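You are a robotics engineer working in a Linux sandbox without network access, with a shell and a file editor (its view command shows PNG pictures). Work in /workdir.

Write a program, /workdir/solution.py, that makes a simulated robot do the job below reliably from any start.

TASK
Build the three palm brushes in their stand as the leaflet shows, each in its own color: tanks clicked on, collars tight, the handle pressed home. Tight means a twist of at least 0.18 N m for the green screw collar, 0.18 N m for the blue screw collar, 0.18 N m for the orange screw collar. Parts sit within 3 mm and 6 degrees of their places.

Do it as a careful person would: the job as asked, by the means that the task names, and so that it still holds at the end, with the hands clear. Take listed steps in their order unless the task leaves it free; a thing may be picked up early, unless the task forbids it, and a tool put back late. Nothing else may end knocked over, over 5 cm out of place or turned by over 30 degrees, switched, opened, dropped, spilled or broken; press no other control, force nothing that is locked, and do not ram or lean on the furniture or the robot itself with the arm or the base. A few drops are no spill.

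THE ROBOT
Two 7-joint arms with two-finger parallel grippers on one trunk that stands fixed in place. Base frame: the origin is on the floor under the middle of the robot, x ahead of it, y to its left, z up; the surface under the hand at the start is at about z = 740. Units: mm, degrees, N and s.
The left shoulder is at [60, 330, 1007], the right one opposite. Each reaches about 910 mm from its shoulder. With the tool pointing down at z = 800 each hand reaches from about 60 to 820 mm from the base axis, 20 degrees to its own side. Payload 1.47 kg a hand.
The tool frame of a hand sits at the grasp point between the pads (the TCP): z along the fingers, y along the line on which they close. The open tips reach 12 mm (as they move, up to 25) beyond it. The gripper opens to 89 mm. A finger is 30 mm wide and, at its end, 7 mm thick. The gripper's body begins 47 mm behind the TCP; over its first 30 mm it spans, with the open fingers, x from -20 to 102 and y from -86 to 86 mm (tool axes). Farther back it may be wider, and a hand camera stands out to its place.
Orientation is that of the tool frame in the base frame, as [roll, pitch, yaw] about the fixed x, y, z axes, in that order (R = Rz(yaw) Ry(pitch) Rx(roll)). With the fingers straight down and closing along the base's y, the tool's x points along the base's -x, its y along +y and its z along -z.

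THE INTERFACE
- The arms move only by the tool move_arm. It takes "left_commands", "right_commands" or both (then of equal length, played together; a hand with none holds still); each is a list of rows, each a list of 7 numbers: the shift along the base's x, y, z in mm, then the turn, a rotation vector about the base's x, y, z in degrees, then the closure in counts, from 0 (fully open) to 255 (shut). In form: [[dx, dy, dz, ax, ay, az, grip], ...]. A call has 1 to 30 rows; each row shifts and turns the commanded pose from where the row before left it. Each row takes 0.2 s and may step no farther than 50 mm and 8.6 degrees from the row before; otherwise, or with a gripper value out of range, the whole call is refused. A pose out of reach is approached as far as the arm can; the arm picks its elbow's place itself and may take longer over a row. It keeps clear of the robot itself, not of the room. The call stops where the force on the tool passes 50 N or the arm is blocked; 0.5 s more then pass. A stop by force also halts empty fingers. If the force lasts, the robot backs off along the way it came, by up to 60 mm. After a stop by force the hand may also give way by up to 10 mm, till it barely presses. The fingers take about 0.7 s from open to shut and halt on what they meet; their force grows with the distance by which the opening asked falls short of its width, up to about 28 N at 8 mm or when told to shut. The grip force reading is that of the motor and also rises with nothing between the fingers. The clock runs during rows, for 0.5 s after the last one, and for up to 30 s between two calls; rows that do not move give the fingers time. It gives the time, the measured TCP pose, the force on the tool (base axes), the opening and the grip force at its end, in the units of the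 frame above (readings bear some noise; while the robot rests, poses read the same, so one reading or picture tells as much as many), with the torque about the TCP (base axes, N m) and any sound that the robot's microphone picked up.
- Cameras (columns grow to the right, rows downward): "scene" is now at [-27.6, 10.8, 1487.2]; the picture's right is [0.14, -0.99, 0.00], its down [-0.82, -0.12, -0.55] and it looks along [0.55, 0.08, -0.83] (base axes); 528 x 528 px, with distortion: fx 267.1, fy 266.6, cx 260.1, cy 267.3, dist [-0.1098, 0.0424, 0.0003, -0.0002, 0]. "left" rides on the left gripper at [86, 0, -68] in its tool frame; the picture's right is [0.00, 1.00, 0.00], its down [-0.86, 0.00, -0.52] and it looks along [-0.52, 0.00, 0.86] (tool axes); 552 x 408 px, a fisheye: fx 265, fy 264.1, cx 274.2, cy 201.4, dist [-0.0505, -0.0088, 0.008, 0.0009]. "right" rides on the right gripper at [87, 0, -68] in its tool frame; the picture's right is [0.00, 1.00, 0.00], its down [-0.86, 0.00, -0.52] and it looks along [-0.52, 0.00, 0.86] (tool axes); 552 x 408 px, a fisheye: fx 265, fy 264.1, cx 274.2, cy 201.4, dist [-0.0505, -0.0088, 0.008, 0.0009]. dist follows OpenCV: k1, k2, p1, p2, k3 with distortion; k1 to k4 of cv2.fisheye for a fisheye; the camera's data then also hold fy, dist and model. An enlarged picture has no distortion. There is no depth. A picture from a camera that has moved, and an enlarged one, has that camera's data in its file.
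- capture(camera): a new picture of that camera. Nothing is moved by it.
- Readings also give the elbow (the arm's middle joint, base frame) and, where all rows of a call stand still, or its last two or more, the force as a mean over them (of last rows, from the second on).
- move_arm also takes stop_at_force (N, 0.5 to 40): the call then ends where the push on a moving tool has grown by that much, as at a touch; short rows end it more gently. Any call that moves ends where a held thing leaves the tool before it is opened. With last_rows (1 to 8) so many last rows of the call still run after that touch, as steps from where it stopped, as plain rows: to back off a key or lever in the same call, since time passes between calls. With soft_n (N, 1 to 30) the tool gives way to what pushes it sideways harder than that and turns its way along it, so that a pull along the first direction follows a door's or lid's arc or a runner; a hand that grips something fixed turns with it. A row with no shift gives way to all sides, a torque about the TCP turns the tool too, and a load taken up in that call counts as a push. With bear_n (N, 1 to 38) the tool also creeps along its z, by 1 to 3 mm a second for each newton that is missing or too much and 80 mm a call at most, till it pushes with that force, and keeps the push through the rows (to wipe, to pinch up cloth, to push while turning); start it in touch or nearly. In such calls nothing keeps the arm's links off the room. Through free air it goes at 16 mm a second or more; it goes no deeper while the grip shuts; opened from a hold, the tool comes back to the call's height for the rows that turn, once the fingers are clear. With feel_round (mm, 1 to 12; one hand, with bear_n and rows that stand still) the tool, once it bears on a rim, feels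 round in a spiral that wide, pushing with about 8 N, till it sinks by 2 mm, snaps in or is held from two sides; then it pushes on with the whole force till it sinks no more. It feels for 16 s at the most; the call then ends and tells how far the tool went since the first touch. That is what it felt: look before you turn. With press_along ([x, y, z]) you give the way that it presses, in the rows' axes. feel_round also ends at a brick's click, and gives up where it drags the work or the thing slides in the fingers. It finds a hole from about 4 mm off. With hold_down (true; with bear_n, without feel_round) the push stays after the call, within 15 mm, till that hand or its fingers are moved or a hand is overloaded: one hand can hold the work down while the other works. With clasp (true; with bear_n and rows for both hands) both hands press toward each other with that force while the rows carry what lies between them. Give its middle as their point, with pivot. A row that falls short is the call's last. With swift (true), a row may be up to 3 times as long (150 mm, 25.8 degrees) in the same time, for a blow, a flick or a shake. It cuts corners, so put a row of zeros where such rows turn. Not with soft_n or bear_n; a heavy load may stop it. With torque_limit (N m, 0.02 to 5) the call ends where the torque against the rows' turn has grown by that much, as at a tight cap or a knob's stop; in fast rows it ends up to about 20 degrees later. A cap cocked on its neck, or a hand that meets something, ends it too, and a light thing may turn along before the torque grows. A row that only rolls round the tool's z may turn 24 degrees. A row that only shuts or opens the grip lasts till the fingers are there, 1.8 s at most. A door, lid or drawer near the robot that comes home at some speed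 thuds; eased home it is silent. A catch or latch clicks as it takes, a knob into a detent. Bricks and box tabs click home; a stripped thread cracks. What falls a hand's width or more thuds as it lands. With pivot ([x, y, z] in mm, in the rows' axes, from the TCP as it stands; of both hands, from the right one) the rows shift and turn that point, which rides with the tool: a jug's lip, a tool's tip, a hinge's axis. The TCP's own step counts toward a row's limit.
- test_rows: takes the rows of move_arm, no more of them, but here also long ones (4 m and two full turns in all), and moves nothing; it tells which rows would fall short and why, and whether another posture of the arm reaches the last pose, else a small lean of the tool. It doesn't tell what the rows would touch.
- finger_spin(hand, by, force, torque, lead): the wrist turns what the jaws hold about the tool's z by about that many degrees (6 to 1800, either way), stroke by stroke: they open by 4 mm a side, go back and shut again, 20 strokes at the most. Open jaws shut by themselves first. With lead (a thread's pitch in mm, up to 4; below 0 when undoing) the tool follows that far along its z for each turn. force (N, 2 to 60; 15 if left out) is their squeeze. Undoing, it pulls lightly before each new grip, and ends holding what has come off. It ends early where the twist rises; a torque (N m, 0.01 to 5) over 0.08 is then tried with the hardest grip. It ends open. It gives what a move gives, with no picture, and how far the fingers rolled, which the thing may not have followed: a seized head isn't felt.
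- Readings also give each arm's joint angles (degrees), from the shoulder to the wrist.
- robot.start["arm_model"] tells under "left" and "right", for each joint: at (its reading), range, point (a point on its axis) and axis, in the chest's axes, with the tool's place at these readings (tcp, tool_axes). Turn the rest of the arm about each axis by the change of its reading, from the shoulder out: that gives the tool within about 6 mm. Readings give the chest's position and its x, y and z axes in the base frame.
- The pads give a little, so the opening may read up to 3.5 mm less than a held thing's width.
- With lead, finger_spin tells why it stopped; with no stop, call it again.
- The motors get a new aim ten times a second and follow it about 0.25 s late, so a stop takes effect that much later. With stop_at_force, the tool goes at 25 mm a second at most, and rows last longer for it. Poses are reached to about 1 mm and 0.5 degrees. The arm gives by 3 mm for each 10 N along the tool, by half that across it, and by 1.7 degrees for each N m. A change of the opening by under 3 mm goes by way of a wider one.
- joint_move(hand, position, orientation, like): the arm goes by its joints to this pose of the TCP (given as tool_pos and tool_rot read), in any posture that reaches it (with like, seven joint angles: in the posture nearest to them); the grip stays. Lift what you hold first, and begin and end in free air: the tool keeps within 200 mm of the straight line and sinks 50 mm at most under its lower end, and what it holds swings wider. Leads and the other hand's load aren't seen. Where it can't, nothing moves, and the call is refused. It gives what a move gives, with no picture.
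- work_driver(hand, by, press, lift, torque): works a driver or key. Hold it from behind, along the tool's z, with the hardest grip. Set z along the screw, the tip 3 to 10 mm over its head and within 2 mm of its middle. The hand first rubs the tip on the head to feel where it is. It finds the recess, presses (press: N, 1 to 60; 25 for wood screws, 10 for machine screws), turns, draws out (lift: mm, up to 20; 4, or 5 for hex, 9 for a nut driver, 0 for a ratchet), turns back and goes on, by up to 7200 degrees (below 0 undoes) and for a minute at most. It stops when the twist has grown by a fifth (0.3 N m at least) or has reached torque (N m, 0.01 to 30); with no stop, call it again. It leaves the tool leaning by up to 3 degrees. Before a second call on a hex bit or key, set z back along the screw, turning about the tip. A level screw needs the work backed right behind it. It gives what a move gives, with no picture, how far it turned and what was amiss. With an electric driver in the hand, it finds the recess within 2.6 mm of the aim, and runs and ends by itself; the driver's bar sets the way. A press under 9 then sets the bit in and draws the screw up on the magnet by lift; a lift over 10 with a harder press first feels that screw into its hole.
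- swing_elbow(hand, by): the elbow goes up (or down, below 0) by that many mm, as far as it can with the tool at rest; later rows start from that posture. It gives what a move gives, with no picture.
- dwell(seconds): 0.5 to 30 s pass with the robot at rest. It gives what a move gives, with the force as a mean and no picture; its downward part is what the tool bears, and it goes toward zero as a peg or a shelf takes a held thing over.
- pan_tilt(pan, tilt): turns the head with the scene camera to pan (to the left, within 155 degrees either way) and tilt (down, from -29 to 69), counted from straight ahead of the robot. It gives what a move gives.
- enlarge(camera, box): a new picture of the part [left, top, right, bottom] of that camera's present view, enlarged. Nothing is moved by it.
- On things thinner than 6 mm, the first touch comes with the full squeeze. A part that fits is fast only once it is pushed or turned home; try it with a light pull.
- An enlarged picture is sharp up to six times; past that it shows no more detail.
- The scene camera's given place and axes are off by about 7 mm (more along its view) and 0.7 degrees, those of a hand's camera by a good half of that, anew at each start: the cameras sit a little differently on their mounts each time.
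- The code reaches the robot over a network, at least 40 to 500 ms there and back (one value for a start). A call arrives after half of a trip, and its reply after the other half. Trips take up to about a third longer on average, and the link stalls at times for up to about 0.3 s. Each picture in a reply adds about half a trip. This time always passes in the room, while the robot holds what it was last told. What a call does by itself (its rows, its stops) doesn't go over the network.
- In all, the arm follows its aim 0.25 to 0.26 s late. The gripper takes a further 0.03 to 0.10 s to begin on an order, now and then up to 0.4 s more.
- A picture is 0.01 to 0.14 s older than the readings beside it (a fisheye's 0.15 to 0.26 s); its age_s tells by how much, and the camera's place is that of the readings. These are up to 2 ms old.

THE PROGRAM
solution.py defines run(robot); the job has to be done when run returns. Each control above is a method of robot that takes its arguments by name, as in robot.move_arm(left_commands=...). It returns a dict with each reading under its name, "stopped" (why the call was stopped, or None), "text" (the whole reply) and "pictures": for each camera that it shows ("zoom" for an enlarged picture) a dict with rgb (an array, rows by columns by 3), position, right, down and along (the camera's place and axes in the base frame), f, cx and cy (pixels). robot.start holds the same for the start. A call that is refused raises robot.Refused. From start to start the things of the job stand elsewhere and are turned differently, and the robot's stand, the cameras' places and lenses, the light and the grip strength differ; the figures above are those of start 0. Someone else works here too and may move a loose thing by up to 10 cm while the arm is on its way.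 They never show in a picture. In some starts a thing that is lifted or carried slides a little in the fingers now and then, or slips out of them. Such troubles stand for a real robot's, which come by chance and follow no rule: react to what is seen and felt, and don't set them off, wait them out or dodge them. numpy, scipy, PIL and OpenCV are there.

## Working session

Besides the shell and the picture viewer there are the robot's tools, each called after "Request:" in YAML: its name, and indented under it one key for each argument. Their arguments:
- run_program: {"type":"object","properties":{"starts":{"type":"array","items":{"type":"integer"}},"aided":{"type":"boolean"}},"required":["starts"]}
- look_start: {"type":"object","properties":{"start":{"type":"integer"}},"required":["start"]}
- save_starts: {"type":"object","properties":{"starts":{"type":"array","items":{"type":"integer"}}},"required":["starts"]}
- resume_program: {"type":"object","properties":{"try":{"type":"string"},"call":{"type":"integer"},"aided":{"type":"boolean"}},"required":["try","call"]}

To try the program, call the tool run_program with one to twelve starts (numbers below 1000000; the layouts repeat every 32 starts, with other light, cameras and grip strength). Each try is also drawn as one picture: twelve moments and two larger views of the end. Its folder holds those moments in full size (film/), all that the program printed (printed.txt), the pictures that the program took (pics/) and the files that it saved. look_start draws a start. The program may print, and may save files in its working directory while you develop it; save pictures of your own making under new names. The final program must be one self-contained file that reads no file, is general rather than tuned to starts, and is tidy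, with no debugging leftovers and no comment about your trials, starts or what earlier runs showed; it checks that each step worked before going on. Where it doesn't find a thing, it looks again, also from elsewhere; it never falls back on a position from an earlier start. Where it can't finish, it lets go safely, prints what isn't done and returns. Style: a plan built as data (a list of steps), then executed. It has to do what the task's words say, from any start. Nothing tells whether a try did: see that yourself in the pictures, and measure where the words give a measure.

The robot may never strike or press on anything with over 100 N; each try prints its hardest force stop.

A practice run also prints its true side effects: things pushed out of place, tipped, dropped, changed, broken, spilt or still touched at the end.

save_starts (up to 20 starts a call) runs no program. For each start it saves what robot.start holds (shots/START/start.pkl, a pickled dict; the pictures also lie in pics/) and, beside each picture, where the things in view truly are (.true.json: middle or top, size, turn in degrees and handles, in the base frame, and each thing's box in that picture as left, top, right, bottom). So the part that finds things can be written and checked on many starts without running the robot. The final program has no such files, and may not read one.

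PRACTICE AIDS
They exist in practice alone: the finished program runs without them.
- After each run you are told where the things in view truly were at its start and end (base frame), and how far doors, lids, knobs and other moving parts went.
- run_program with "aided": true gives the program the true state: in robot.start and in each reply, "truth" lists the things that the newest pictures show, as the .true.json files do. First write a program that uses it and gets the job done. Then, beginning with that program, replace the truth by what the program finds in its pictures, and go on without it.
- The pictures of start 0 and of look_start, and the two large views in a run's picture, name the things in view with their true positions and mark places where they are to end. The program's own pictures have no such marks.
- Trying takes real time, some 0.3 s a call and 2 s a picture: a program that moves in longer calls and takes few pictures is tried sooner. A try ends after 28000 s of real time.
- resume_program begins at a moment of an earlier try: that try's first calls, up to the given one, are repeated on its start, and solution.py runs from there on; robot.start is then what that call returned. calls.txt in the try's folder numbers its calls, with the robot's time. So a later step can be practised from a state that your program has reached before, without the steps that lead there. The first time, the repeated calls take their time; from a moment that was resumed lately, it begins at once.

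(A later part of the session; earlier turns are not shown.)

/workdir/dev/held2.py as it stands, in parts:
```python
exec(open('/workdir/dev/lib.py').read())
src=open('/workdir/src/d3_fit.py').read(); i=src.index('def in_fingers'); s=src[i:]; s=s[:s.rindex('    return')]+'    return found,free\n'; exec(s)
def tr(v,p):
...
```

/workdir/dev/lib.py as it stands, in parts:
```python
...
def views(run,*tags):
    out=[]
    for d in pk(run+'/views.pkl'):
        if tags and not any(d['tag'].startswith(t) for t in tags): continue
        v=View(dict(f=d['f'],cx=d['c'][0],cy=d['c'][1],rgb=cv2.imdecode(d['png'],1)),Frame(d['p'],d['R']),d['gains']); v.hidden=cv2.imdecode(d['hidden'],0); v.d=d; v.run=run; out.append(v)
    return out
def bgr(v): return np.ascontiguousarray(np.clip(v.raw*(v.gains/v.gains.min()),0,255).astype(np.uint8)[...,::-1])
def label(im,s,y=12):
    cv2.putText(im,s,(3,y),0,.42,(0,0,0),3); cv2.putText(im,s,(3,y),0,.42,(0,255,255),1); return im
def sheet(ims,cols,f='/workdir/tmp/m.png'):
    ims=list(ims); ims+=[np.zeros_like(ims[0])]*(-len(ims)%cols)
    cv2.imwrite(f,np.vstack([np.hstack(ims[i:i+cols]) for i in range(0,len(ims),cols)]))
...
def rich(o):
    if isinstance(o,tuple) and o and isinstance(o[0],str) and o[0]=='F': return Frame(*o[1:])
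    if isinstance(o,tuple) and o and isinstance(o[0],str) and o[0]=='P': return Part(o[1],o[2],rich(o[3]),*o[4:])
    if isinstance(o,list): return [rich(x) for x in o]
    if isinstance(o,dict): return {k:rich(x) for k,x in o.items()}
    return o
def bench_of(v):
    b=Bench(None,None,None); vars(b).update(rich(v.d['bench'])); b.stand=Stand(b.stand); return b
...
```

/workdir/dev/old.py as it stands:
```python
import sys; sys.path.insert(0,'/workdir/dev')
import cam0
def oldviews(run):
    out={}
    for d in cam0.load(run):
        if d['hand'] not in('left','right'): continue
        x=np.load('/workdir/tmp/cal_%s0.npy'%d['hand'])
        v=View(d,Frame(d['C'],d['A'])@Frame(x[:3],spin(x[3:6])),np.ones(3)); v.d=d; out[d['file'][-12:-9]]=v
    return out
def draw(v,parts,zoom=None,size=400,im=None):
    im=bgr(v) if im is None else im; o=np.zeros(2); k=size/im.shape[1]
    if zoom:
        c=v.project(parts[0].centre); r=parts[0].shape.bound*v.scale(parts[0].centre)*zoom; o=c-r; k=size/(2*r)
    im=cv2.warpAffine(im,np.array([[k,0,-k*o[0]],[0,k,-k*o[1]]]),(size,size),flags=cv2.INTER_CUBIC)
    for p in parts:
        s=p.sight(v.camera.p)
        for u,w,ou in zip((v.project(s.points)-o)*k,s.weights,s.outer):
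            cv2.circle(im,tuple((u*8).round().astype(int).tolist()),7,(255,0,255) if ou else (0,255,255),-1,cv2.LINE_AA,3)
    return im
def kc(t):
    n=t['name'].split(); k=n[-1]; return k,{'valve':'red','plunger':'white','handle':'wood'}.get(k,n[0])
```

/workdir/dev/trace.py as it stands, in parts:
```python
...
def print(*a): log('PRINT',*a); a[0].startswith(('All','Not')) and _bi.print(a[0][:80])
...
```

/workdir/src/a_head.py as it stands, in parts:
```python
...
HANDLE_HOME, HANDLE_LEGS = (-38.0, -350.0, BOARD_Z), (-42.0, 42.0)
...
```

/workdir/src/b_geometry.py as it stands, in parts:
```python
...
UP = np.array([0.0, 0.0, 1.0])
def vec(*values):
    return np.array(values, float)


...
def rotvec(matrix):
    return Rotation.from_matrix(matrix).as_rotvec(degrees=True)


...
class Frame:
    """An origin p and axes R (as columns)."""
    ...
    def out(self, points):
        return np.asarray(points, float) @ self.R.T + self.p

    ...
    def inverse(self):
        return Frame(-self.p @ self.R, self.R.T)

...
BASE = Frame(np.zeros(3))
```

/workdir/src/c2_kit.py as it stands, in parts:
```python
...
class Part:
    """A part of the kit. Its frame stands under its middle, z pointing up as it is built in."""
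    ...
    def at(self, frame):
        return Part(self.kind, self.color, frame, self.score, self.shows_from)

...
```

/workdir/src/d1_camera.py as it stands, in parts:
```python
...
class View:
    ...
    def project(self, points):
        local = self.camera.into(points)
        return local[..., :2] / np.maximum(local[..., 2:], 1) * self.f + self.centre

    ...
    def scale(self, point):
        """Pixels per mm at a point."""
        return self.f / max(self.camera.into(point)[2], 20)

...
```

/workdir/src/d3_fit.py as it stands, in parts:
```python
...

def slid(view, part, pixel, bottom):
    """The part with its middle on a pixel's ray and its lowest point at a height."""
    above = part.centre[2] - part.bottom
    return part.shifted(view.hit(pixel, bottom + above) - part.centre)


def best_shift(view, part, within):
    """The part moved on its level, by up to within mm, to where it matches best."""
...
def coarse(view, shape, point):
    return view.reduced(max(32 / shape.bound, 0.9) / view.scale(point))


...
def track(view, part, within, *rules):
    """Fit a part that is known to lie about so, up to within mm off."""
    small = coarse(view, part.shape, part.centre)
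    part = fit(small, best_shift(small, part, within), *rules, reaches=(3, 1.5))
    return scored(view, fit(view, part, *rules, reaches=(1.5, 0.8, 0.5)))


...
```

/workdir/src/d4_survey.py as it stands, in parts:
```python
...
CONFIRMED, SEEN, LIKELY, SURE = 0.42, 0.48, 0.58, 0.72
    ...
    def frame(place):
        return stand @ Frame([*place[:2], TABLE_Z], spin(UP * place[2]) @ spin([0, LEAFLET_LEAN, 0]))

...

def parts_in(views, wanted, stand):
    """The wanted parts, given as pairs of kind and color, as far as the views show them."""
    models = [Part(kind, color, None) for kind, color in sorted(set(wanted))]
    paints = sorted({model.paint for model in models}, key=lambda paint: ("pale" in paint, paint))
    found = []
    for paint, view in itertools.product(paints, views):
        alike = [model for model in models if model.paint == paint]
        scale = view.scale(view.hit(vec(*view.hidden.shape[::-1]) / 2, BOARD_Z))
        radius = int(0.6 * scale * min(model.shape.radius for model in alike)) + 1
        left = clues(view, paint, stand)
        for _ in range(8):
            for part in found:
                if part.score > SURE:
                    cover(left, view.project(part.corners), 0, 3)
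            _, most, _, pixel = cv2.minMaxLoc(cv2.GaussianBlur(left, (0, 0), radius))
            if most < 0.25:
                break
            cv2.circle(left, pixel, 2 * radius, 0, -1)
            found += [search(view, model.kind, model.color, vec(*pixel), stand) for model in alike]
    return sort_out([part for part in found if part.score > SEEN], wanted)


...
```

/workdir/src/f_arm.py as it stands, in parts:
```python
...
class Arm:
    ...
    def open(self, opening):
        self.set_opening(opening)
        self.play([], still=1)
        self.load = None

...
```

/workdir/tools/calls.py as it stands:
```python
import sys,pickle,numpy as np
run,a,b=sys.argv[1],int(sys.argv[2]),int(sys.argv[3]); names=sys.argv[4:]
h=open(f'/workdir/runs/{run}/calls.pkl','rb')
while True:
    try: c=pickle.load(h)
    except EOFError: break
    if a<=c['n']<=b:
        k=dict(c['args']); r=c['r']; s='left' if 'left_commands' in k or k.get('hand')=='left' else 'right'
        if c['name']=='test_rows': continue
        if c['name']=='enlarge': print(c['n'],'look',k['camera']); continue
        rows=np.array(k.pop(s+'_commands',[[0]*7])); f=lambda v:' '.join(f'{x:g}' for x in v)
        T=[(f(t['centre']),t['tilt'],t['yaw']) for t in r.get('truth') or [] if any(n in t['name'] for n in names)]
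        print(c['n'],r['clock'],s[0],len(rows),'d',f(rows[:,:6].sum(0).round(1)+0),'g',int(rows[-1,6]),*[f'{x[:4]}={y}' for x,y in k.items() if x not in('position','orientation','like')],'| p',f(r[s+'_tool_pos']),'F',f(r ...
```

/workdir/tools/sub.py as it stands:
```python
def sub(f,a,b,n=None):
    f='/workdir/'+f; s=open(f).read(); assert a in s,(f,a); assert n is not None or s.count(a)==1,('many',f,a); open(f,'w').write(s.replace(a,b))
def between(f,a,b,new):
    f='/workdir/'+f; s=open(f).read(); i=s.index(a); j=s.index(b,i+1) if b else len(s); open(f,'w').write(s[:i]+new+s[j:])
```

```bash
cd /workdir; awk -F'[# ]' '$2>=596' runs/028_start100/out.txt | cut -c1-200 | head -60; python3 tools/calls.py 028_start100 604 617 | cut -c1-230
```

```text
#596 990s/1154  seated True orange collar 0.67 [558.8 9.0 838.3] t0.6 off [1.1 0.4 0.3] free 0.62 0.22
#596 990s/1154 STEP put in the handle cpu 78
#607 1002s/1161  examine right wood handle 0.90 [520.1 -254.8 816.8] t0.0 moved 0.27 0.42
#612 1012s/1169  grip right lean 15 skew 15 cost 30 w 16.0 f 27.3
#614 1015s/1172    ! ['heard: thud', 'stopped in row 10 (right hand): the held thing left the tool; the commanded pose is now the measured one']
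#614 1015s/1172 PRINT carry the wood handle: the right hand did not arrive: stopped in row 10 (right hand): the held thing left the tool; the commanded pose is now the measured one
#614 1015s/1172 PRINT put in the handle: the wood handle slipped out
#621 1027s/1180  stand 0.8 [558.6  95.2 752. ] -0.08 using [558.2  95.2  -0. ] home [558.2  95.2   0. ]
#624 1029s/1182  seated False wood handle 0.03 [615.1 95.5 827.0] t0.9 off [3.8 0.4 0. ] free -0.69 1.85
#627 1033s/1185  seated False wood handle 0.02 [606.5 98.8 827.1] t1.2 off [-4.7  3.6  0.1] free -0.68 2.47
#630 1038s/1188  seated False wood handle 0.05 [608.9 93.7 827.4] t1.7 off [-2.4 -1.4  0.4] free 1.36 4.26
#630 1038s/1188 STEP put in the handle cpu 80
#636 1043s/1195  survey wood handle 0.53 [516.3 -254.3 816.9] t1.1
#640 1050s/1202  examine right None moved None None
#640 1050s/1202 PRINT put in the handle: the wood handle is not where it was
#645 1061s/1207  stand 0.81 [558.6  95.2 752. ] -0.05 using [558.2  95.2  -0. ] home [558.2  95.2   0. ]
#648 1063s/1209  seated False wood handle 0.03 [613.5 95.4 827.1] t1.5 off [2.2 0.2 0.1] free -1.43 1.3
#651 1067s/1212  seated False wood handle 0.03 [617.4 99.2 827.2] t0.4 off [6.2 4.1 0.2] free 7.67 4.34
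#660 1078s/1218  seated False wood handle 0.04 [608.9 93.7 827.3] t1.5 off [-2.3 -1.4  0.3] free 1.21 3.83
#660 1078s/1218 STEP put in the handle cpu 84
#666 1082s/1224  survey wood handle 0.52 [516.1 -254.2 816.9] t0.9
#670 1088s/1230  examine right None moved None None
#670 1088s/1230 PRINT put in the handle: the wood handle is not where it was
#675 1098s/1236  stand 0.79 [558.4  95.3 752. ] -0.07 using [558.2  95.2  -0. ] home [558.2  95.2   0. ]
#678 1101s/1238  seated False wood handle 0.02 [613.3 94.9 827.2] t0.3 off [ 2.1 -0.2  0.2] free 0.18 0.41
#681 1104s/1241  seated False wood handle 0.02 [606.0 98.8 827.0] t1.8 off [-5.2  3.6 -0. ] free -1.73 1.9
#684 1109s/1245  seated False wood handle 0.05 [609.1 93.3 827.5] t1.3 off [-2.1 -1.9  0.5] free 0.8 4.06
#684 1109s/1245 STEP put in the handle cpu 87
#690 1114s/1251  survey wood handle 0.51 [516.0 -254.2 816.9] t0.9
#694 1121s/1257  examine right None moved None None
#694 1121s/1257 PRINT put in the handle: the wood handle is not where it was
#699 1130s/1262  stand 0.8 [558.8  95.3 752. ] -0.06 using [558.2  95.2  -0. ] home [558.2  95.2   0. ]
#702 1133s/1265  seated False wood handle 0.02 [613.0 95.1 827.1] t0.8 off [ 1.8 -0.   0.1] free 0.93 1.15
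#705 1137s/1267  seated False wood handle 0.02 [611.6 97.4 827.7] t0.9 off [0.4 2.2 0.7] free 1.16 2.89
#708 1142s/1270  seated False wood handle 0.05 [608.6 93.2 827.1] t1.0 off [-2.7 -2.   0.1] free 1.58 4.13
#708 1142s/1270 STEP put in the handle cpu 90
#714 1147s/1276  survey wood handle 0.52 [516.3 -254.3 816.9] t1.0
#718 1152s/1281  examine right None moved None None
#718 1152s/1281 PRINT put in the handle: the wood handle is not where it was
#729 1168s/1289  stand 0.8 [558.7  95.3 752. ] -0.07 using [558.2  95.2  -0. ] home [558.2  95.2   0. ]
#732 1171s/1291  seated False wood handle 0.02 [613.8 96.1 827.6] t1.4 off [2.5 0.9 0.6] free 2.08 1.52
#735 1174s/1294  seated False wood handle 0.02 [610.8 97.0 827.8] t1.2 off [-0.4  1.9  0.8] free 0.31 2.04
#738 1179s/1297  seated False wood handle 0.04 [608.7 93.7 827.5] t1.6 off [-2.5 -1.4  0.5] free 0.74 3.81
#738 1179s/1297 STEP put in the handle cpu 93
#744 1183s/1302  survey wood handle 0.53 [516.2 -254.2 816.9] t1.0
#748 1190s/1307  examine right wood handle 0.49 [507.8 -252.3 815.8] t11.4 moved 8.61 10.68
#754 1202s/1314  grip right lean 20 skew 30 cost 40 w 15.9 f 28.0
#757 1206s/1321  held wood handle 0.57 [610.1 89.7 864.0] t7.1 slid [ 5.4 -0.6  0.5] [ 0.6  7.1 -0.4]
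#760 1211s/1325  held wood handle 0.56 [608.8 91.1 857.1] t9.6 slid [9.  0.5 6.3] [-0.5  9.7  0.6]
#763 1215s/1330  held wood handle 0.53 [611.1 95.3 867.7] t0.4 slid [0.1 0.  0. ] [-0. -0.  0.]
#771 1229s/1339  insert  None [ -0.1  -1.  -10.2] F [ 0.8 -1.  -0.7] lean 47
#773 1232s/1342  held wood handle 0.52 [611.0 94.2 868.3] t0.4 slid [0. 0. 0.] [-0. -0.  0.]
#776 1235s/1346  held wood handle 0.52 [611.0 94.2 868.3] t0.4 slid [-0. -0. -0.] [ 0. -0. -0.]
#785 1266s/1389  insert feel None [ -2.3  -0.8 -14.5] F [0.5 0.7 8.2] lean 47
#787 1268s/1394  held wood handle 0.55 [610.2 104.9 872.9] t8.3 slid [-17.1  -0.1   0.7] [ 1.  -8.5 -1.1]
#790 1271s/1398  held wood handle 0.52 [610.0 93.2 861.8] t0.5 slid [ 0.1 -0.2  0. ] [ 0.   0.1 -0. ]
#799 1294s/1428    ! ['stopped in row 3 (right hand): it sank and bears again, or is held from two sides; the commanded pose is now the measured one']
#799 1294s/1428  insert feel None [  4.7   6.  -16.9] F [-0.4  0.6  0.1] lean 39
#801 1297s/1432  held wood handle 0.58 [611.6 76.6 874.1] t5.4 slid [  7.5   0.7 -21.8] [-1.1  5.5  1. ]
#801 1297s/1432 PRINT put in the handle: the wood handle does not go down
604 997.8 r 1 d 0 0 0 0 0 0 g 150 swif=True | p 299.9 -520.9 1029.2 F -0.4 -0.1 -0.3 T -0.01 w 36.2 
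605 1000.1 r 1 d 0 0 0 0 0 0 g 0 hand=right | p 501 -254.1 945 F 0.1 0.3 -0.2 T 0.03 w 36.2 
606 1001.9 r 5 d 0.4 -1.3 0.8 0.3 -14.9 0 g 150 swif=True | p 501.9 -256.9 946.6 F -0.1 -0.5 0.1 T 0.0 w 36.2 
607 look right
608 1004.1 r 1 d -0.8 0.7 -0.3 -0.3 -0.3 -0.1 g 150 | p 501.4 -255.1 946.2 F -1.1 -0.6 0.5 T -0.06 w 36.2 
609 1007.9 r 15 d 16.8 0 -62.8 0 0 0 g 150 stop=5 | p 517.2 -256.4 883 F 0.5 0.1 0.5 T -0.03 w 36.2 
610 1009.1 r 2 d 0.2 1.3 -0.3 0 0 0 g 150 | p 517.6 -254.7 882.9 F -0.3 0.3 0.1 T 0.0 w 36.2 
611 1010.5 r 1 d 0 0 0 0 0 0 g 255 | p 517.6 -254.8 883 F 0 -0.4 -1 T -0.02 w 16.0 
612 1012.1 r 3 d 0 0 28 0 0 0 g 255 | p 517.2 -254.8 910.4 F -0.6 -0.5 0.2 T 0.01 w 16.0 
614 1015.1 r 19 d 93.5 347.4 24.2 3.2 3 89.9 g 255 swif=True | p 564 -75.4 1041.1 F 0.3 3.1 -1.6 T -0.07 w 0.1 stopped in row 10 (right hand): the held thing left the tool; the commanded pose is now the measured one heard: thud
615 1016.5 r 3 d 0 0 0 0 0 0 g 255 | p 564.8 -81.1 1043.7 F -0.9 0.7 -0.7 T -0.02 w 0.1 
616 1017.8 r 1 d 0 0 0 0 0 0 g 195 | p 564.8 -81.1 1043.7 F 0.4 -0.3 0.2 T 0.01 w 20.6 
```

View /workdir/runs/028_start100/film.png

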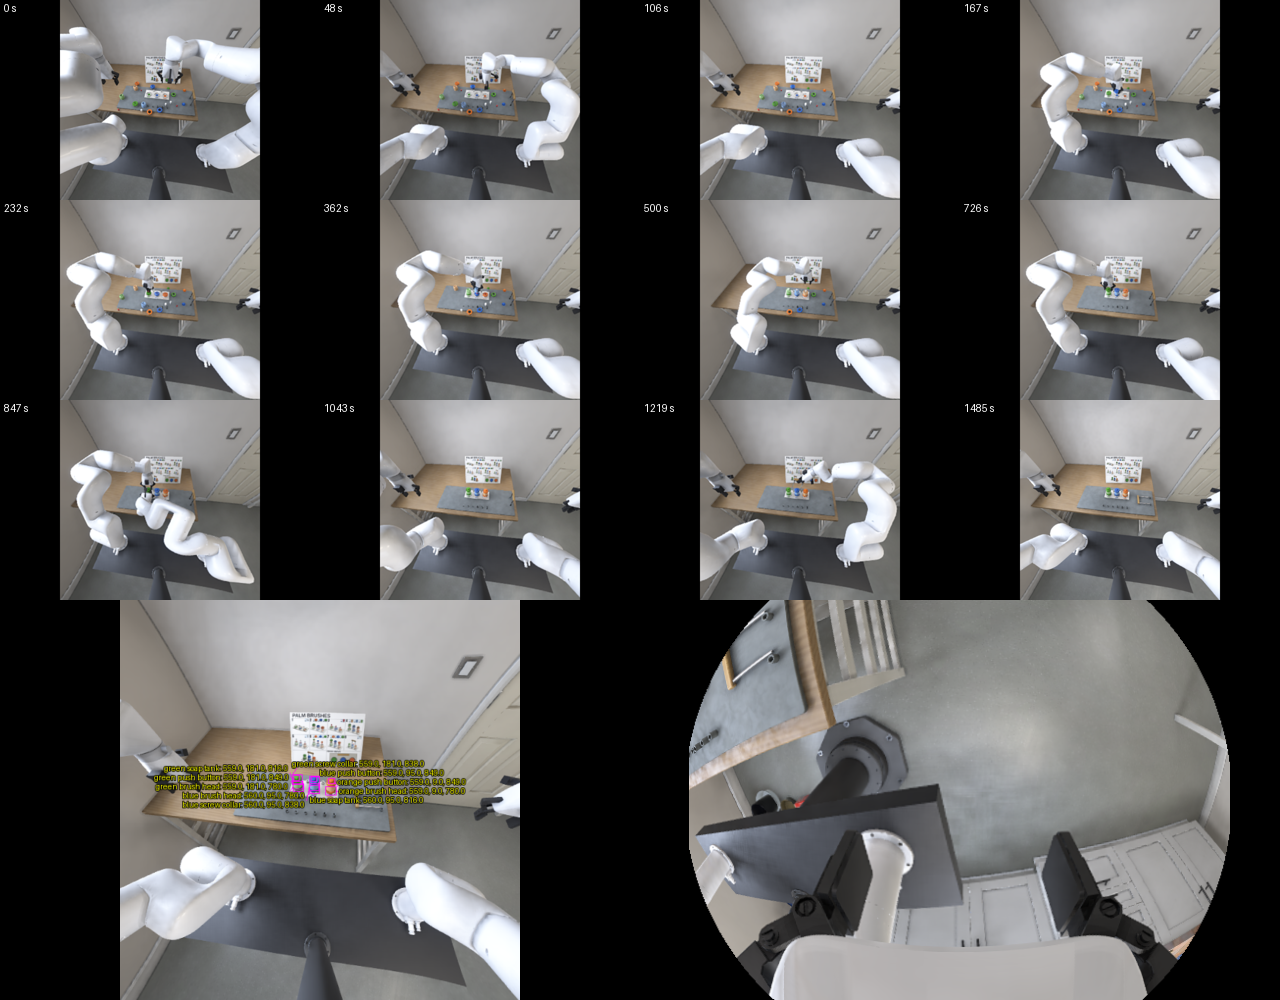

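```bash
cd /workdir && cat tools/show.py; python3 tools/show.py 028_start100 607 636 640 748 757 763 -s 500
```

```text
# show.py run n1 n2 ... [-z zoom] : kept views with the found (or expected) part drawn
exec(open('/workdir/dev/lib.py').read())
a=sys.argv[1:]; z=1.5; size=400
if '-z' in a: i=a.index('-z'); z=float(a[i+1]); del a[i:i+2]
if '-s' in a: i=a.index('-s'); size=int(a[i+1]); del a[i:i+2]
ims=[]
for x in a:
    if not x.isdigit(): V={v.d['n']:v for v in views('/workdir/runs/'+x)}; continue
    v=V[int(x)]; p=rich(v.d.get('found')) or rich(v.d.get('part')); im=bgr(v)
    cv2.drawContours(im,cv2.findContours(v.hidden,cv2.RETR_LIST,1)[0],-1,(0,0,255),1)
    ps=[p] if p else bench_of(v).loose if v.d['bench'] else []
    ims.append(label(draw(v,ps,z if p else None,size,im),f"{x} {v.d['tag']} {p and round(p.score,2)}"))
sheet(ims,min(len(ims),1600//size))
```

View /workdir/tmp/m.png

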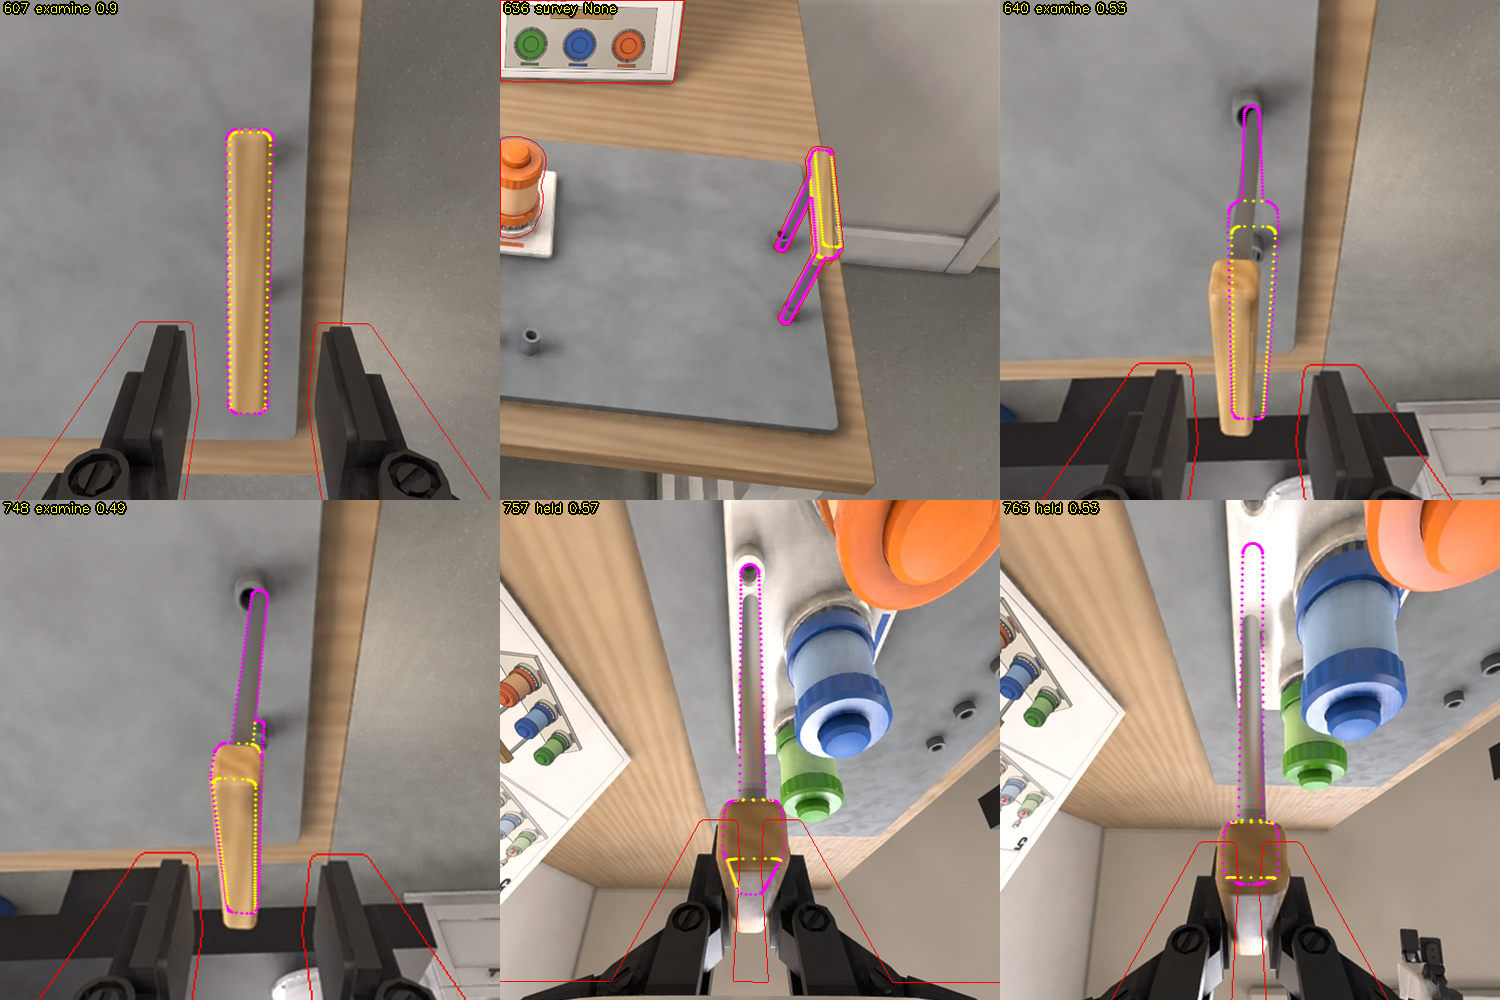

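```bash
cd /workdir && for d in runs/02[1258]_*; do echo == $d; awk '/STEP put in the handle/{f=1} f' $d/out.txt | grep -E "grip|held|insert" | head -5 | sed -E 's/ [0-9]+s\/[0-9]+//; s/wood handle//' | cut -c1-110; done 2>&1 | head -90; cat dev/lib.py; sed -n 1,200p dev/mock.py | cut -c1-220 | head -120
```

```text
== runs/021_start0
== runs/021_start11
== runs/021_start39
== runs/021_start8
== runs/022_start0
#660  grip right lean 0 skew 0 cost 16 w 16.0 f 27.9
#663  held  0.64 [611.4 43.9 869.9] t0.5 slid [-0.5  0.6 -0.3] [ 0.1 -0.2  0. ]
#670  insert  True [ 0.9 -0.6  0.3] F [-3.5 -4.5  6.4] lean 0
== runs/022_start10
#815  grip right lean 0 skew 0 cost 14 w 16.0 f 20.9
#818  held  0.66 [512.8 -56.3 868.9] t0.3 slid [-0.2  0.4 -0.1] [-0.2  0.1  0. ]
#822  insert  True [0.2 0.3 0.1] F [-3.4 -2.7  8.5] lean 0
== runs/022_start11
== runs/022_start13
#719  grip right lean 0 skew 0 cost 14 w 16.0 f 27.9
#722  held  0.70 [512.9 -7.6 869.5] t0.4 slid [-0.8  0.3 -0.6] [-0.3 -0.6 -0. ]
#729  insert  None [ 1.7  2.5 13.1] F [-0.7 -0.3  1.1] lean 1
#731  held  0.71 [510.0 -4.4 870.1] t1.1 slid [-0.1 -0.9 -1.2] [ 0.7 -0.7  0. ]
#734  held  0.71 [510.9 -4.3 868.6] t0.1 slid [0.1 0.  0.1] [-0.   0.1 -0. ]
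== runs/022_start3
#675  grip right lean 1 skew 0 cost 16 w 16.2 f 20.5
#678  held  0.69 [610.5 -6.6 867.6] t0.3 slid [0.3 0.3 0.2] [ 0.  0. -0.]
#685  insert  True [ 0.8  0.2 -0.3] F [-2.4 -2.7  8.1] lean 0
== runs/022_start5
#661  grip right lean 0 skew 0 cost 16 w 15.9 f 26.5
#664  held  0.64 [611.0 -4.9 868.2] t0.2 slid [-0.1 -0.4 -0.1] [ 0.1  0.1 -0. ]
#670  insert  True [ 0.1  0.3 -0. ] F [-1.7  0.2  6.9] lean 0
== runs/025_start11
#845  grip right lean 0 skew 0 cost 14 w 15.8 f 23.9
#848  held  0.66 [511.8 -6.9 870.9] t0.2 slid [ 0.   0.2 -0. ] [ 0.2 -0.   0. ]
#853  insert  True [ 1.  -0.2  0.1] F [-4.  -3.2  9.8] lean 0
== runs/025_start12
#625  grip right lean 1 skew 0 cost 16 w 16.3 f 28.1
#628  held  0.65 [611.5 44.8 868.3] t0.3 slid [-0.2  0.4 -0.2] [-0.2  0.2 -0. ]
#635  insert  True [ 0.5 -0.3  0.1] F [-2.6 -4.3  7. ] lean 0
== runs/025_start14
#630  grip right lean 1 skew 0 cost 14 w 0.2 f 21.8
#632    ! ['stopped in row 1 (right hand): the held thing left the tool; the commanded pose is now the measure
#632 PRINT carry the : the right hand did not arrive: stopped in row 1 (right hand): the held thing left the t
#662  grip right lean 3 skew 0 cost 15 w 15.8 f 27.9
#665  held  0.63 [510.1 43.7 869.3] t0.6 slid [ 0.4 -0.3  0.3] [ 0.5 -0.   0. ]
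== runs/025_start33
#695  grip right lean 0 skew 0 cost 15 w 16.0 f 26.2
#698  held  0.71 [560.1 97.3 871.1] t0.2 slid [0.1 0.2 0. ] [-0.  0. -0.]
#705  insert  True [ 0.5 -0.2 -0.2] F [-1.9 -2.   6.2] lean 0
== runs/025_start41
#625  grip right lean 0 skew 0 cost 16 w 16.1 f 22.8
#628  held  0.67 [610.8 -6.3 869.6] t0.1 slid [-0.   0.2 -0. ] [-0.1  0.2 -0. ]
#634  insert  True [ 0.1  0.2 -0.1] F [-5.  -2.2  7.5] lean 0
== runs/025_start6
#671  grip right lean 15 skew 15 cost 30 w 16.1 f 28.3
#674  held  0.40 [661.3 43.9 868.3] t0.7 slid [ 0.2 -0.3  0.1] [ 0.4  0.2 -0.1]
#679  insert  True [ 0.1  0.6 -0.1] F [-0.8  1.2  4.7] lean 15
== runs/028_start100
#612  grip right lean 15 skew 15 cost 30 w 16.0 f 27.3
#614    ! ['heard: thud', 'stopped in row 10 (right hand): the held thing left the tool; the commanded pose is
#614 PRINT carry the : the right hand did not arrive: stopped in row 10 (right hand): the held thing left the 
#754  grip right lean 20 skew 30 cost 40 w 15.9 f 28.0
#757  held  0.57 [610.1 89.7 864.0] t7.1 slid [ 5.4 -0.6  0.5] [ 0.6  7.1 -0.4]
== runs/028_start101
#698  grip right lean 0 skew 0 cost 16 w 15.9 f 24.0
#701  held  0.74 [611.4 -6.2 869.6] t0.3 slid [0.2 0.6 0.1] [0.1 0.2 0. ]
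#708  insert  True [ 0.9  0.1 -0.5] F [-2.7 -1.4  7.4] lean 0
== runs/028_start103
#724  grip right lean 1 skew 0 cost 14 w 16.0 f 27.4
#727  held  0.66 [511.4 -6.4 868.7] t0.3 slid [ 0.5 -0.1  0.3] [0.2 0.1 0. ]
#730  insert  True [ 0.9 -0.  -0.4] F [ 2.2 -1.   5. ] lean 0
== runs/028_start105
#708  grip right lean 1 skew 0 cost 16 w 15.9 f 26.2
#711  held  0.64 [611.4 -5.6 867.5] t0.5 slid [-0.4  0.3 -0.2] [-0.1 -0.3  0. ]
#718  insert  True [ 0.5  0.2 -0.1] F [-4.3 -1.   7.3] lean 0
== runs/028_start96
#716  grip right lean 0 skew 0 cost 16 w 15.8 f 27.4
#719  held  0.69 [613.7 43.9 869.5] t0.4 slid [ 0.3 -0.1  0.2] [ 0.5  0.2 -0. ]
#726  insert  True [ 0.6  0.1 -0.4] F [-0.5 -1.1  5.3] lean 1
== runs/028_start99
#765  grip right lean 1 skew 0 cost 16 w 16.0 f 27.4
#768  held  0.65 [611.2 -6.0 870.2] t1.0 slid [ 0.  -0.2  0. ] [0.9 0.  0. ]
#775  insert  True [ 1.   0.2 -0. ] F [-2.8 -0.8  6.9] lean 0
import glob,pickle,sys,time
for _f in sorted(glob.glob('/workdir/src/*.py')): exec(compile(open(_f).read(),_f,'exec'))
np.set_printoptions(precision=1,suppress=True,linewidth=200)
def pk(f):
    out=[]
    with open(f,'rb') as h:
        while True:
            try: out.append(pickle.load(h))
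            except EOFError: return out
def views(run,*tags):
    out=[]
    for d in pk(run+'/views.pkl'):
        if tags and not any(d['tag'].startswith(t) for t in tags): continue
        v=View(dict(f=d['f'],cx=d['c'][0],cy=d['c'][1],rgb=cv2.imdecode(d['png'],1)),Frame(d['p'],d['R']),d['gains']); v.hidden=cv2.imdecode(d['hidden'],0); v.d=d; v.run=run; out.append(v)
    return out
def bgr(v): return np.ascontiguousarray(np.clip(v.raw*(v.gains/v.gains.min()),0,255).astype(np.uint8)[...,::-1])
def label(im,s,y=12):
    cv2.putText(im,s,(3,y),0,.42,(0,0,0),3); cv2.putText(im,s,(3,y),0,.42,(0,255,255),1); return im
def sheet(ims,cols,f='/workdir/tmp/m.png'):
    ims=list(ims); ims+=[np.zeros_like(ims[0])]*(-len(ims)%cols)
    cv2.imwrite(f,np.vstack([np.hstack(ims[i:i+cols]) for i in range(0,len(ims),cols)]))
exec(open('/workdir/dev/old.py').read())
def picview(f,gains=np.ones(3)):
    import json
    d=json.load(open(f[:-4]+'.json')); d['rgb']=cv2.imread(f)[...,::-1]; return View(d,Eye.given(d),gains)
def rich(o):
    if isinstance(o,tuple) and o and isinstance(o[0],str) and o[0]=='F': return Frame(*o[1:])
    if isinstance(o,tuple) and o and isinstance(o[0],str) and o[0]=='P': return Part(o[1],o[2],rich(o[3]),*o[4:])
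    if isinstance(o,list): return [rich(x) for x in o]
    if isinstance(o,dict): return {k:rich(x) for k,x in o.items()}
    return o
def bench_of(v):
    b=Bench(None,None,None); vars(b).update(rich(v.d['bench'])); b.stand=Stand(b.stand); return b
class Replay:
    class Refused(Exception): pass
    def test_rows(s,**k): return dict(text='')
def job_at(run,n):
    run='/workdir/runs/'+run; r=Replay(); r.start=pickle.load(open(run+'/first.pkl','rb')); job=Job(r)
    st=rich([s for k,s in pk(run+'/states.pkl') if k<=n][-1]); job.scout.bench=Bench(None,None,None); vars(job.bench).update(st['bench']); job.bench.stand=Stand(job.bench.stand)
    job.link.readings=[c['r'] for c in pk(run+'/calls.pkl') if c['n']<=n and 'left_tool_pos' in c['r']][-1]
    for a in job.arms: a.aim=a.tool
    for e,x in zip([a.eye for a in job.arms]+[job.scout.head],st['eyes']): e.correction,e.offset,e.gains=x
    return job
exec(open('/workdir/dev/lib.py').read())
import traceback
VERB='-v' in sys.argv
def layout(rng,stand):
    parts=[Part('handle','wood',stand@Frame(HANDLE_HOME,spin([rng.uniform(-6,6),0,0])),1)]
    posts=[Block(stand@Frame([x,y,top-15]),(r,15)) for x,y,r,top in RINGS+HOLDERS]+parts[0].blocks()
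    for kind in STACK:
        for c in COLORS:
            while True:
                u=rng.random(); tilt=0
                if kind in('valve','plunger','tank') and u<.3: tilt={'valve':90,'plunger':81,'tank':90}[kind]
                elif kind=='tank' and u<.5: tilt=180
                elif '-hard' in sys.argv and u>.85: tilt=180
                p=stand.out([rng.uniform(-175,150),rng.uniform(-395,470),0])
                g=grounds_near(stand,p,SHAPES[kind].bound)
                if len(g)>1 or g[0]==PLATE_Z: continue
                q=Part(kind,OWN_COLORS.get(kind,c),Frame.along(p,spin(level(rng.uniform(0,360))*tilt)@UP),1)
                q=q.shifted(vec(*p[:2],g[0])-vec(*q.centre[:2],q.bottom))
                if kind not in('valve','plunger') and tilt==0 and rng.random()<.3:
                    R=SHAPES[kind].pieces[0].profile[:,0].max(); t=rng.uniform(np.degrees(np.arcsin(6.2/R)),np.degrees(np.arcsin(11.5/R))-8*(kind=='tank'))
                    e=rng.choice([0,0,0,180,180,180,90,-90]); n=level(e); at=vec(*BOARD.centre,0)+n*[*BOARD.half,0]+level(e+90)*[*BOARD.half,0]*rng.uniform(-.9,.9)
                    fr=Frame(stand.out(at)+n*(12/np.tan(np.radians(t))-R)+UP*TABLE_Z); q=q.at(fr.turned(level(e+90)*t,fr.p+n*R))
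                elif tilt in(90,81) and rng.random()<.6:
                    e=rng.choice([0,180]); n=level(e); q=q.shifted(vec(0,0,TABLE_Z-q.bottom)); q=q.shifted(n*(rng.uniform(0,20)+155-((q.corners-stand.out([-38,0,0]))@n).min()))
                if clearance(posts+[b for o in parts for b in o.blocks()],BASE,q.balls())>12: parts.append(q); break
    return parts
class Fake:
    class Refused(Exception): pass
    def __init__(s,seed):
        s.start=pickle.load(open(f'/workdir/shots/{seed%16}/start.pkl','rb')); rng=np.random.default_rng(seed)
        s.stand=Stand(Frame([rng.choice([458,508,558,608]),rng.uniform(-50,100),0])); s.parts=layout(rng,s.stand)
        s.leaflet=s.stand@Frame([215,rng.uniform(-150,150),TABLE_Z],spin(UP*rng.uniform(-8,8))@spin([0,27,0]))
        s.r={k:v for k,v in s.start.items() if k!='pictures'}; l=Link(s); s.a={n:Arm(l,n) for n in('left','right')}; s.held={}; s.jm=0
        for a in s.a.values(): a.q=a.joints; a.w=88.5
    def reply(s,stopped=None):
        for n,a in s.a.items():
            s.r.update({n+'_tool_pos':a.aim.p,n+'_tool_rot':Rotation.from_matrix(a.aim.R).as_euler('xyz',degrees=True),n+'_joint angles':a.q,n+'_gripper_width':a.w,n+'_ft_torque':[0,0,.5*(len(s.held)==2)],n+'_contact_for
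        return dict(s.r,stopped=stopped,text='heard: snap'*any(h[0].fitting.snaps for h in s.held.values()))
    def hit(s,n,a):
        mine=s.held.get(n,(None,))[0]
        for p in s.parts:
            if p is not mine and norm(p.centre-a.aim.p)<200:
                c=clearance(p.blocks(),a.aim,hand_balls(a.w))
                if c<-1: print('   HIT',n,p,round(c,1))
        if a.aim.p[2]<950 and min(b.aim.p[2] for b in s.a.values() if b is not a)<950:
            o=[b for b in s.a.values() if b is not a][0]; c=clearance([Cluster(o.aim,hand_balls(o.w))],a.aim,hand_balls(a.w))
            if c<2: print('   HANDS',round(c,1))
    def move_arm(s,**k):
        for n,a in s.a.items():
            for row in k.get(n+'_commands',[]):
                f=3 if k.get('swift') else 1; roll=norm(np.cross(row[3:6],a.aim.axis))<.05 and norm(row[:3])<.01
                if norm(row[:3])>50*f or norm(row[3:6])>max(8.6*f,24*roll): raise s.Refused(str(row))
                a.aim=Frame(a.aim.p+row[:3],spin(row[3:6])@a.aim.R); q=a.chain.solve(a.q,a.aim,30)
                s.r['clock']+=max(.2,norm(row[:3])/25*('stop_at_force' in k))
                if q is None or q[3]<15 or np.abs(q).max()>175: print('   UNREACH',n,q)
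                else: a.q=q
                w=float(np.clip((252-row[6])/2.83,0,88.5))
                if n in s.held and w>a.w+1:
                    p,rel=s.held.pop(n)
                    if rel and p.shape.round and p.tilt>30: p.__dict__=p.shifted(UP*(max(grounds_near(s.stand,p.centre,0))-p.bottom)).__dict__
                    if p.tilt<1 and abs(p.bottom-p.fitting.seat-p.fitting.drop+p.fitting.push)<1: p.__dict__=p.shifted(UP*(p.fitting.seat-p.bottom)).__dict__; p.fixed=1
                    if getattr(p,'fixed',0) and p.kind=='collar' and rel is None: p.__dict__=p.shifted(UP*(max(830,p.bottom-2.6)-p.bottom)).__dict__; p.fixed=1
                if n not in s.held and w<a.w-1:
                    c=[(b.width,id(p),p) for p in s.parts for b in p.fitting.bands for h in np.linspace(b.low+.5,b.high-.5,9) for x,y,z in [a.aim.into(p.frame.out([0,0,h]))] if abs(x)<15 and abs(y)<6 and -38<z-tip_reach(
                    c=[(np.ptp(e[m,1]),0,p) for p in s.parts if p.shape.round and abs(p.frame.axis@a.aim.R[:,1])>.03 for e in [a.aim.into(p.frame.out(p.shape.edges[:,:3]))] for m in [(abs(e[:,0])<13)&(abs(e[:,1])<a.w/2)&
                    if c: a.w,_,p=max(c); s.held[n]=p,None if getattr(p,'fixed',0) else a.aim.inverse()@p.frame
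                if n not in s.held: a.w=w
                elif s.held[n][1]: p,rel=s.held[n]; p.__dict__=p.at(a.aim@rel).__dict__
                s.hit(n,a)
        s.r['clock']+=.8
        return s.reply()
    def test_rows(s,**k): return dict(text='every row is in reach',stopped=None)
    def joint_move(s,hand,position,orientation,like):
        a=s.a[hand]; a.aim=Frame(position,Rotation.from_euler('xyz',orientation,degrees=True).as_matrix()); a.q=vec(*like); s.jm+=1; s.r['clock']+=4
        if hand in s.held: print('   joint move with load')
        return s.reply()
def _fs(s): s.park(*s.arms); r=s.link.robot; s.bench=Bench(r.stand,COLORS,r.leaflet); s.bench.loose=[r.parts[0]]
def _sv(s): s.park(*s.arms); s.bench.loose=[p.at(p.frame) for p in s.link.robot.parts if not getattr(p,'fixed',0)]
def _ex(s,arm,p):
    q=min((q for q in s.link.robot.parts if str(q)==str(p)),key=lambda q:norm(q.centre-p.centre)); q=q.at(q.frame); s.bench.loose[s.bench.loose.index(p)]=q; return q
def _cal(s,side):
    arm=[a for a in s.arms if a.side==side][0]
    for yaw,lean,d,y in CALIBRATION_VIEWS:
        if not s.hover(arm,s.bench.stand.out([0,y*arm.outward,PLATE_Z]),d,[yaw*arm.outward],lean): print('   no cal view',yaw)
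Scout.find_stand=_fs; Scout.survey=_sv; Scout.calibrate=_cal; Scout.calibrate_head=lambda s:None
Scout.search_round=Scout.inspect=Scout.follow_stand=lambda *a:None; Scout.examine=_ex; Scout.seated=lambda s,v,seat,*a:seat; Arm.look=lambda *a,**k:1
in_fingers=lambda v,t,p:p
_g=Job.grip
def grip(s,part,g):
    if VERB or part.tilt>10: print(f"  {s.link.readings['clock']:.0f} {part} tilt {part.tilt:.0f} {g.arm.side} lean {angle(g.tool.axis,-UP):.0f} skew {angle(g.tool.axis,-part.frame.axis):.0f} cost {g.cost:.0f} cpu {time.
    s.link.robot.picks=getattr(s.link.robot,'picks',0)+1
    return _g(s,part,g)
Job.grip=grip
def drag(s,part,g):
    print('   DRAG',part,part.tilt); p=min(s.link.robot.parts,key=lambda p:norm(p.centre-part.centre)); p.__dict__=p.shifted(g.way).__dict__; s.bench.loose.remove(part)
Job.drag=drag
for seed in [int(a) for a in sys.argv[1:] if a.isdigit()]:
    r=Fake(seed); T0=time.process_time()
    try: run(r)
    except Trouble as e: print('  TROUBLE',e)
    print(seed,r.stand.p,'clock',round(r.r['clock']),'picks',r.picks,'jm',r.jm,'cpu',round(time.process_time()-T0))
```

```bash
cd /workdir && python3 - <<'EOF'
exec(open('tools/sub.py').read())
sub('src/d4_survey.py','''def parts_in(views, wanted, stand):
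    """The wanted parts, given as pairs of kind and color, as far as the views show them."""
    models = [Part(kind, color, None) for kind, color in sorted(set(wanted))]
    paints = sorted({model.paint for model in models}, key=lambda paint: ("pale" in paint, paint))
    found = []
''','''def handle_in_holders(view, stand):
    """The handle as it matches best with both legs in its holders, or with one leg on or beside its holder."""
    home = Part("handle", "wood", stand.home @ Frame(HANDLE_HOME))
    small = coarse(view, home.shape, home.centre)

    def turned(leg, *by):
        return home.at(home.frame @ BASE.turned(by, vec(leg, 0, 0)))

    def fitted(start):
        return track(view, start, 12, lambda part: (part.frame.p - start.frame.p) / vec(3, 3, 0.5))

    leans = range(-6, 7, 3)
    found = best_of(fitted(turned(0, lean, 0, 0)) for lean in leans)
    if found.score > SURE:
        return found
    askew = [turned(leg, lean, tilt * np.sign(leg), turn) for leg in HANDLE_LEGS for lean in leans
             for tilt, turn in ((11, 0), (0, 10), (0, -10), (0, 22), (0, -22))]
    askew.sort(key=lambda start: -best_shift(small, start, 4).score)
    return best_of([found, *map(fitted, askew[:5])])


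def parts_in(views, wanted, stand):
    """The wanted parts, given as pairs of kind and color, as far as the views show them."""
    models = [Part(kind, color, None) for kind, color in sorted(set(wanted))]
    paints = sorted({model.paint for model in models}, key=lambda paint: ("pale" in paint, paint))
    found = []
''')
sub('src/d3_fit.py','''def slid(view''','''def best_of(parts):
    return max(parts, key=lambda part: part.score)


def slid(view''')
EOF
cat > dev/th.py <<'EOF'
exec(open('/workdir/dev/lib.py').read())
ims=[]
for run in sorted(glob.glob('/workdir/runs/02[258]_*')):
    seen=0
    for v in views(run,'examine','survey'):
        b=bench_of(v); p=rich(v.d.get('part'))
        home=b.stand.out(HANDLE_HOME)+UP*65
        if v.d['tag']=='examine' and p.kind!='handle': continue
        if v.d['tag']=='survey' and not (norm(v.project(home)-276)<25 and v.camera.p[2]>1300 and v.scale(home)>1.5): continue
        t=time.time(); f=handle_in_holders(v,b.stand); rel=b.stand.inverse()@f.frame
        print(run[-12:],v.d['n'],v.d['tag'],round(f.score,2),rel.p-HANDLE_HOME,rotvec(rel.R),round(time.time()-t,1))
        if '100' in run and v.d['n'] in(636,640,670,748,820): ims.append(label(draw(v,[f],1.3,400,bgr(v)),str(v.d['n'])))
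sheet(ims,4)
EOF
python3 dev/th.py
```

```text
s/022_start0 63 survey 0.7 [ 0.1 -0.4  0. ] [ 0.1 -0.2  0. ] 3.1
s/022_start0 656 examine 0.82 [-0.9 -0.2 -0.2] [ 0.1  0.1 -0.1] 0.7
/022_start10 62 survey 0.69 [ 0.3 -0.2  0. ] [-0.1  0.   0. ] 2.7
/022_start10 810 examine 0.82 [-1.4  0.9 -0.1] [-0.   0.2 -0. ] 0.6
/022_start11 65 survey 0.71 [-0.1 -0.1 -0. ] [ 0.1  0.  -0. ] 2.0
/022_start13 713 examine 0.81 [-0.6  0.3 -0.3] [ 0.   0.3 -0. ] 0.9
s/022_start3 62 survey 0.73 [-0.5 -0.3  0. ] [ 0.   0.7 -0.2] 0.4
s/022_start3 670 examine 0.81 [-0.7  0.  -0.2] [-0.   0.6 -0. ] 0.6
s/022_start5 657 examine 0.81 [ 0.4 -0.  -0.4] [-0.1  0.3  0. ] 0.3
/025_start11 68 survey 0.71 [-0.2  0.2 -0. ] [ 0.1  0.  -0.1] 0.9
/025_start11 840 examine 0.85 [-0.4  0.1 -0.1] [-0.   0.2 -0. ] 0.6
/025_start12 67 survey 0.71 [-0.9  0.4 -0.1] [0.4 0.6 0. ] 0.8
/025_start12 620 examine 0.65 [-0.9  1.5 -0.1] [ 0.7  0.2 -0.1] 1.7
/025_start14 67 survey 0.71 [-0.2  0.1 -0. ] [ 0.1 -0.1 -0. ] 1.1
/025_start14 623 examine 0.72 [-1.2  0.1 -0.1] [ 0.   0.8 -0.1] 1.9
/025_start14 651 survey 0.7 [ 0.6 -0.3 -0. ] [-2.6 -0.3 -0. ] 0.7
/025_start14 657 examine 0.74 [-0.6 -0.4 -0. ] [-2.8  0.7 -0.1] 0.4
/025_start33 690 examine 0.85 [-0.3  0.1 -0.2] [ 0.   0.2 -0. ] 0.5
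/025_start41 620 examine 0.83 [-0.3  0.4 -0.3] [0. 0. 0.] 0.3
s/025_start6 61 survey 0.65 [-0.4  1.1 -0. ] [ 0.3 -0.2  0.2] 2.0
s/025_start6 666 examine 0.83 [-0.7 -0.8 -0.1] [-0.2  0.4  0.1] 0.7
028_start100 607 examine 0.9 [ 0.   0.  -0.2] [-0.  -0.  -0.1] 0.7
028_start100 639 examine 0.63 [-2.4 -1.9  8.2] [-4.5 -9.4 -2.6] 2.7
028_start100 640 examine 0.65 [-2.6 -1.9  8.2] [-4.5 -8.8 -2.6] 1.6
028_start100 669 examine 0.64 [-2.1 -1.9  8.2] [-4.6 -8.9 -2.6] 1.3
028_start100 670 examine 0.81 [-1.6 -1.9  8.2] [-4.6 -7.8 -2.7] 1.4
028_start100 693 examine 0.61 [-2.  -1.9  8.2] [-4.5 -9.8 -2.5] 1.5
028_start100 694 examine 0.64 [-2.2 -1.9  8.1] [-4.5 -9.  -2.7] 1.5
028_start100 717 examine 0.63 [-2.1 -2.   8.2] [-4.5 -9.6 -2.6] 0.9
028_start100 718 examine 0.67 [-2.  -1.7  8.1] [-4.5 -9.8 -2.7] 1.1
028_start100 747 examine 0.65 [-2.6 -2.   8.2] [-4.5 -9.3 -2.5] 0.9
028_start100 748 examine 0.66 [-2.7 -1.9  8.2] [-4.5 -9.4 -2.6] 1.1
028_start100 819 examine 0.17 [  3.8 -16.   -0. ] [ 1.2 -0.9 22. ] 2.0
028_start100 820 examine 0.22 [  4.3 -16.4   0. ] [ 0.7 -0.2 22.6] 1.5
028_start101 690 examine 0.81 [-0.9  0.6 -0.4] [ 0.1  0.3 -0. ] 0.3
028_start103 717 examine 0.76 [-1.7  0.2 -0.1] [ 0.   0.9 -0. ] 0.3
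028_start105 703 examine 0.7 [ 1.2  1.1 -0.3] [ 0.5 -0.5 -0. ] 1.0
/028_start96 65 survey 0.68 [-0.9  1.1 -0.1] [0.5 0.5 0.1] 0.8
/028_start96 711 examine 0.77 [-0.8 -0.3 -0.4] [-0.   0.4 -0. ] 0.3
/028_start99 68 survey 0.71 [-0.  -0.4 -0. ] [-0.1 -0.4 -0.1] 0.9
/028_start99 760 examine 0.78 [-0.5  0.1 -0.3] [-0.   0.2  0. ] 0.3
```

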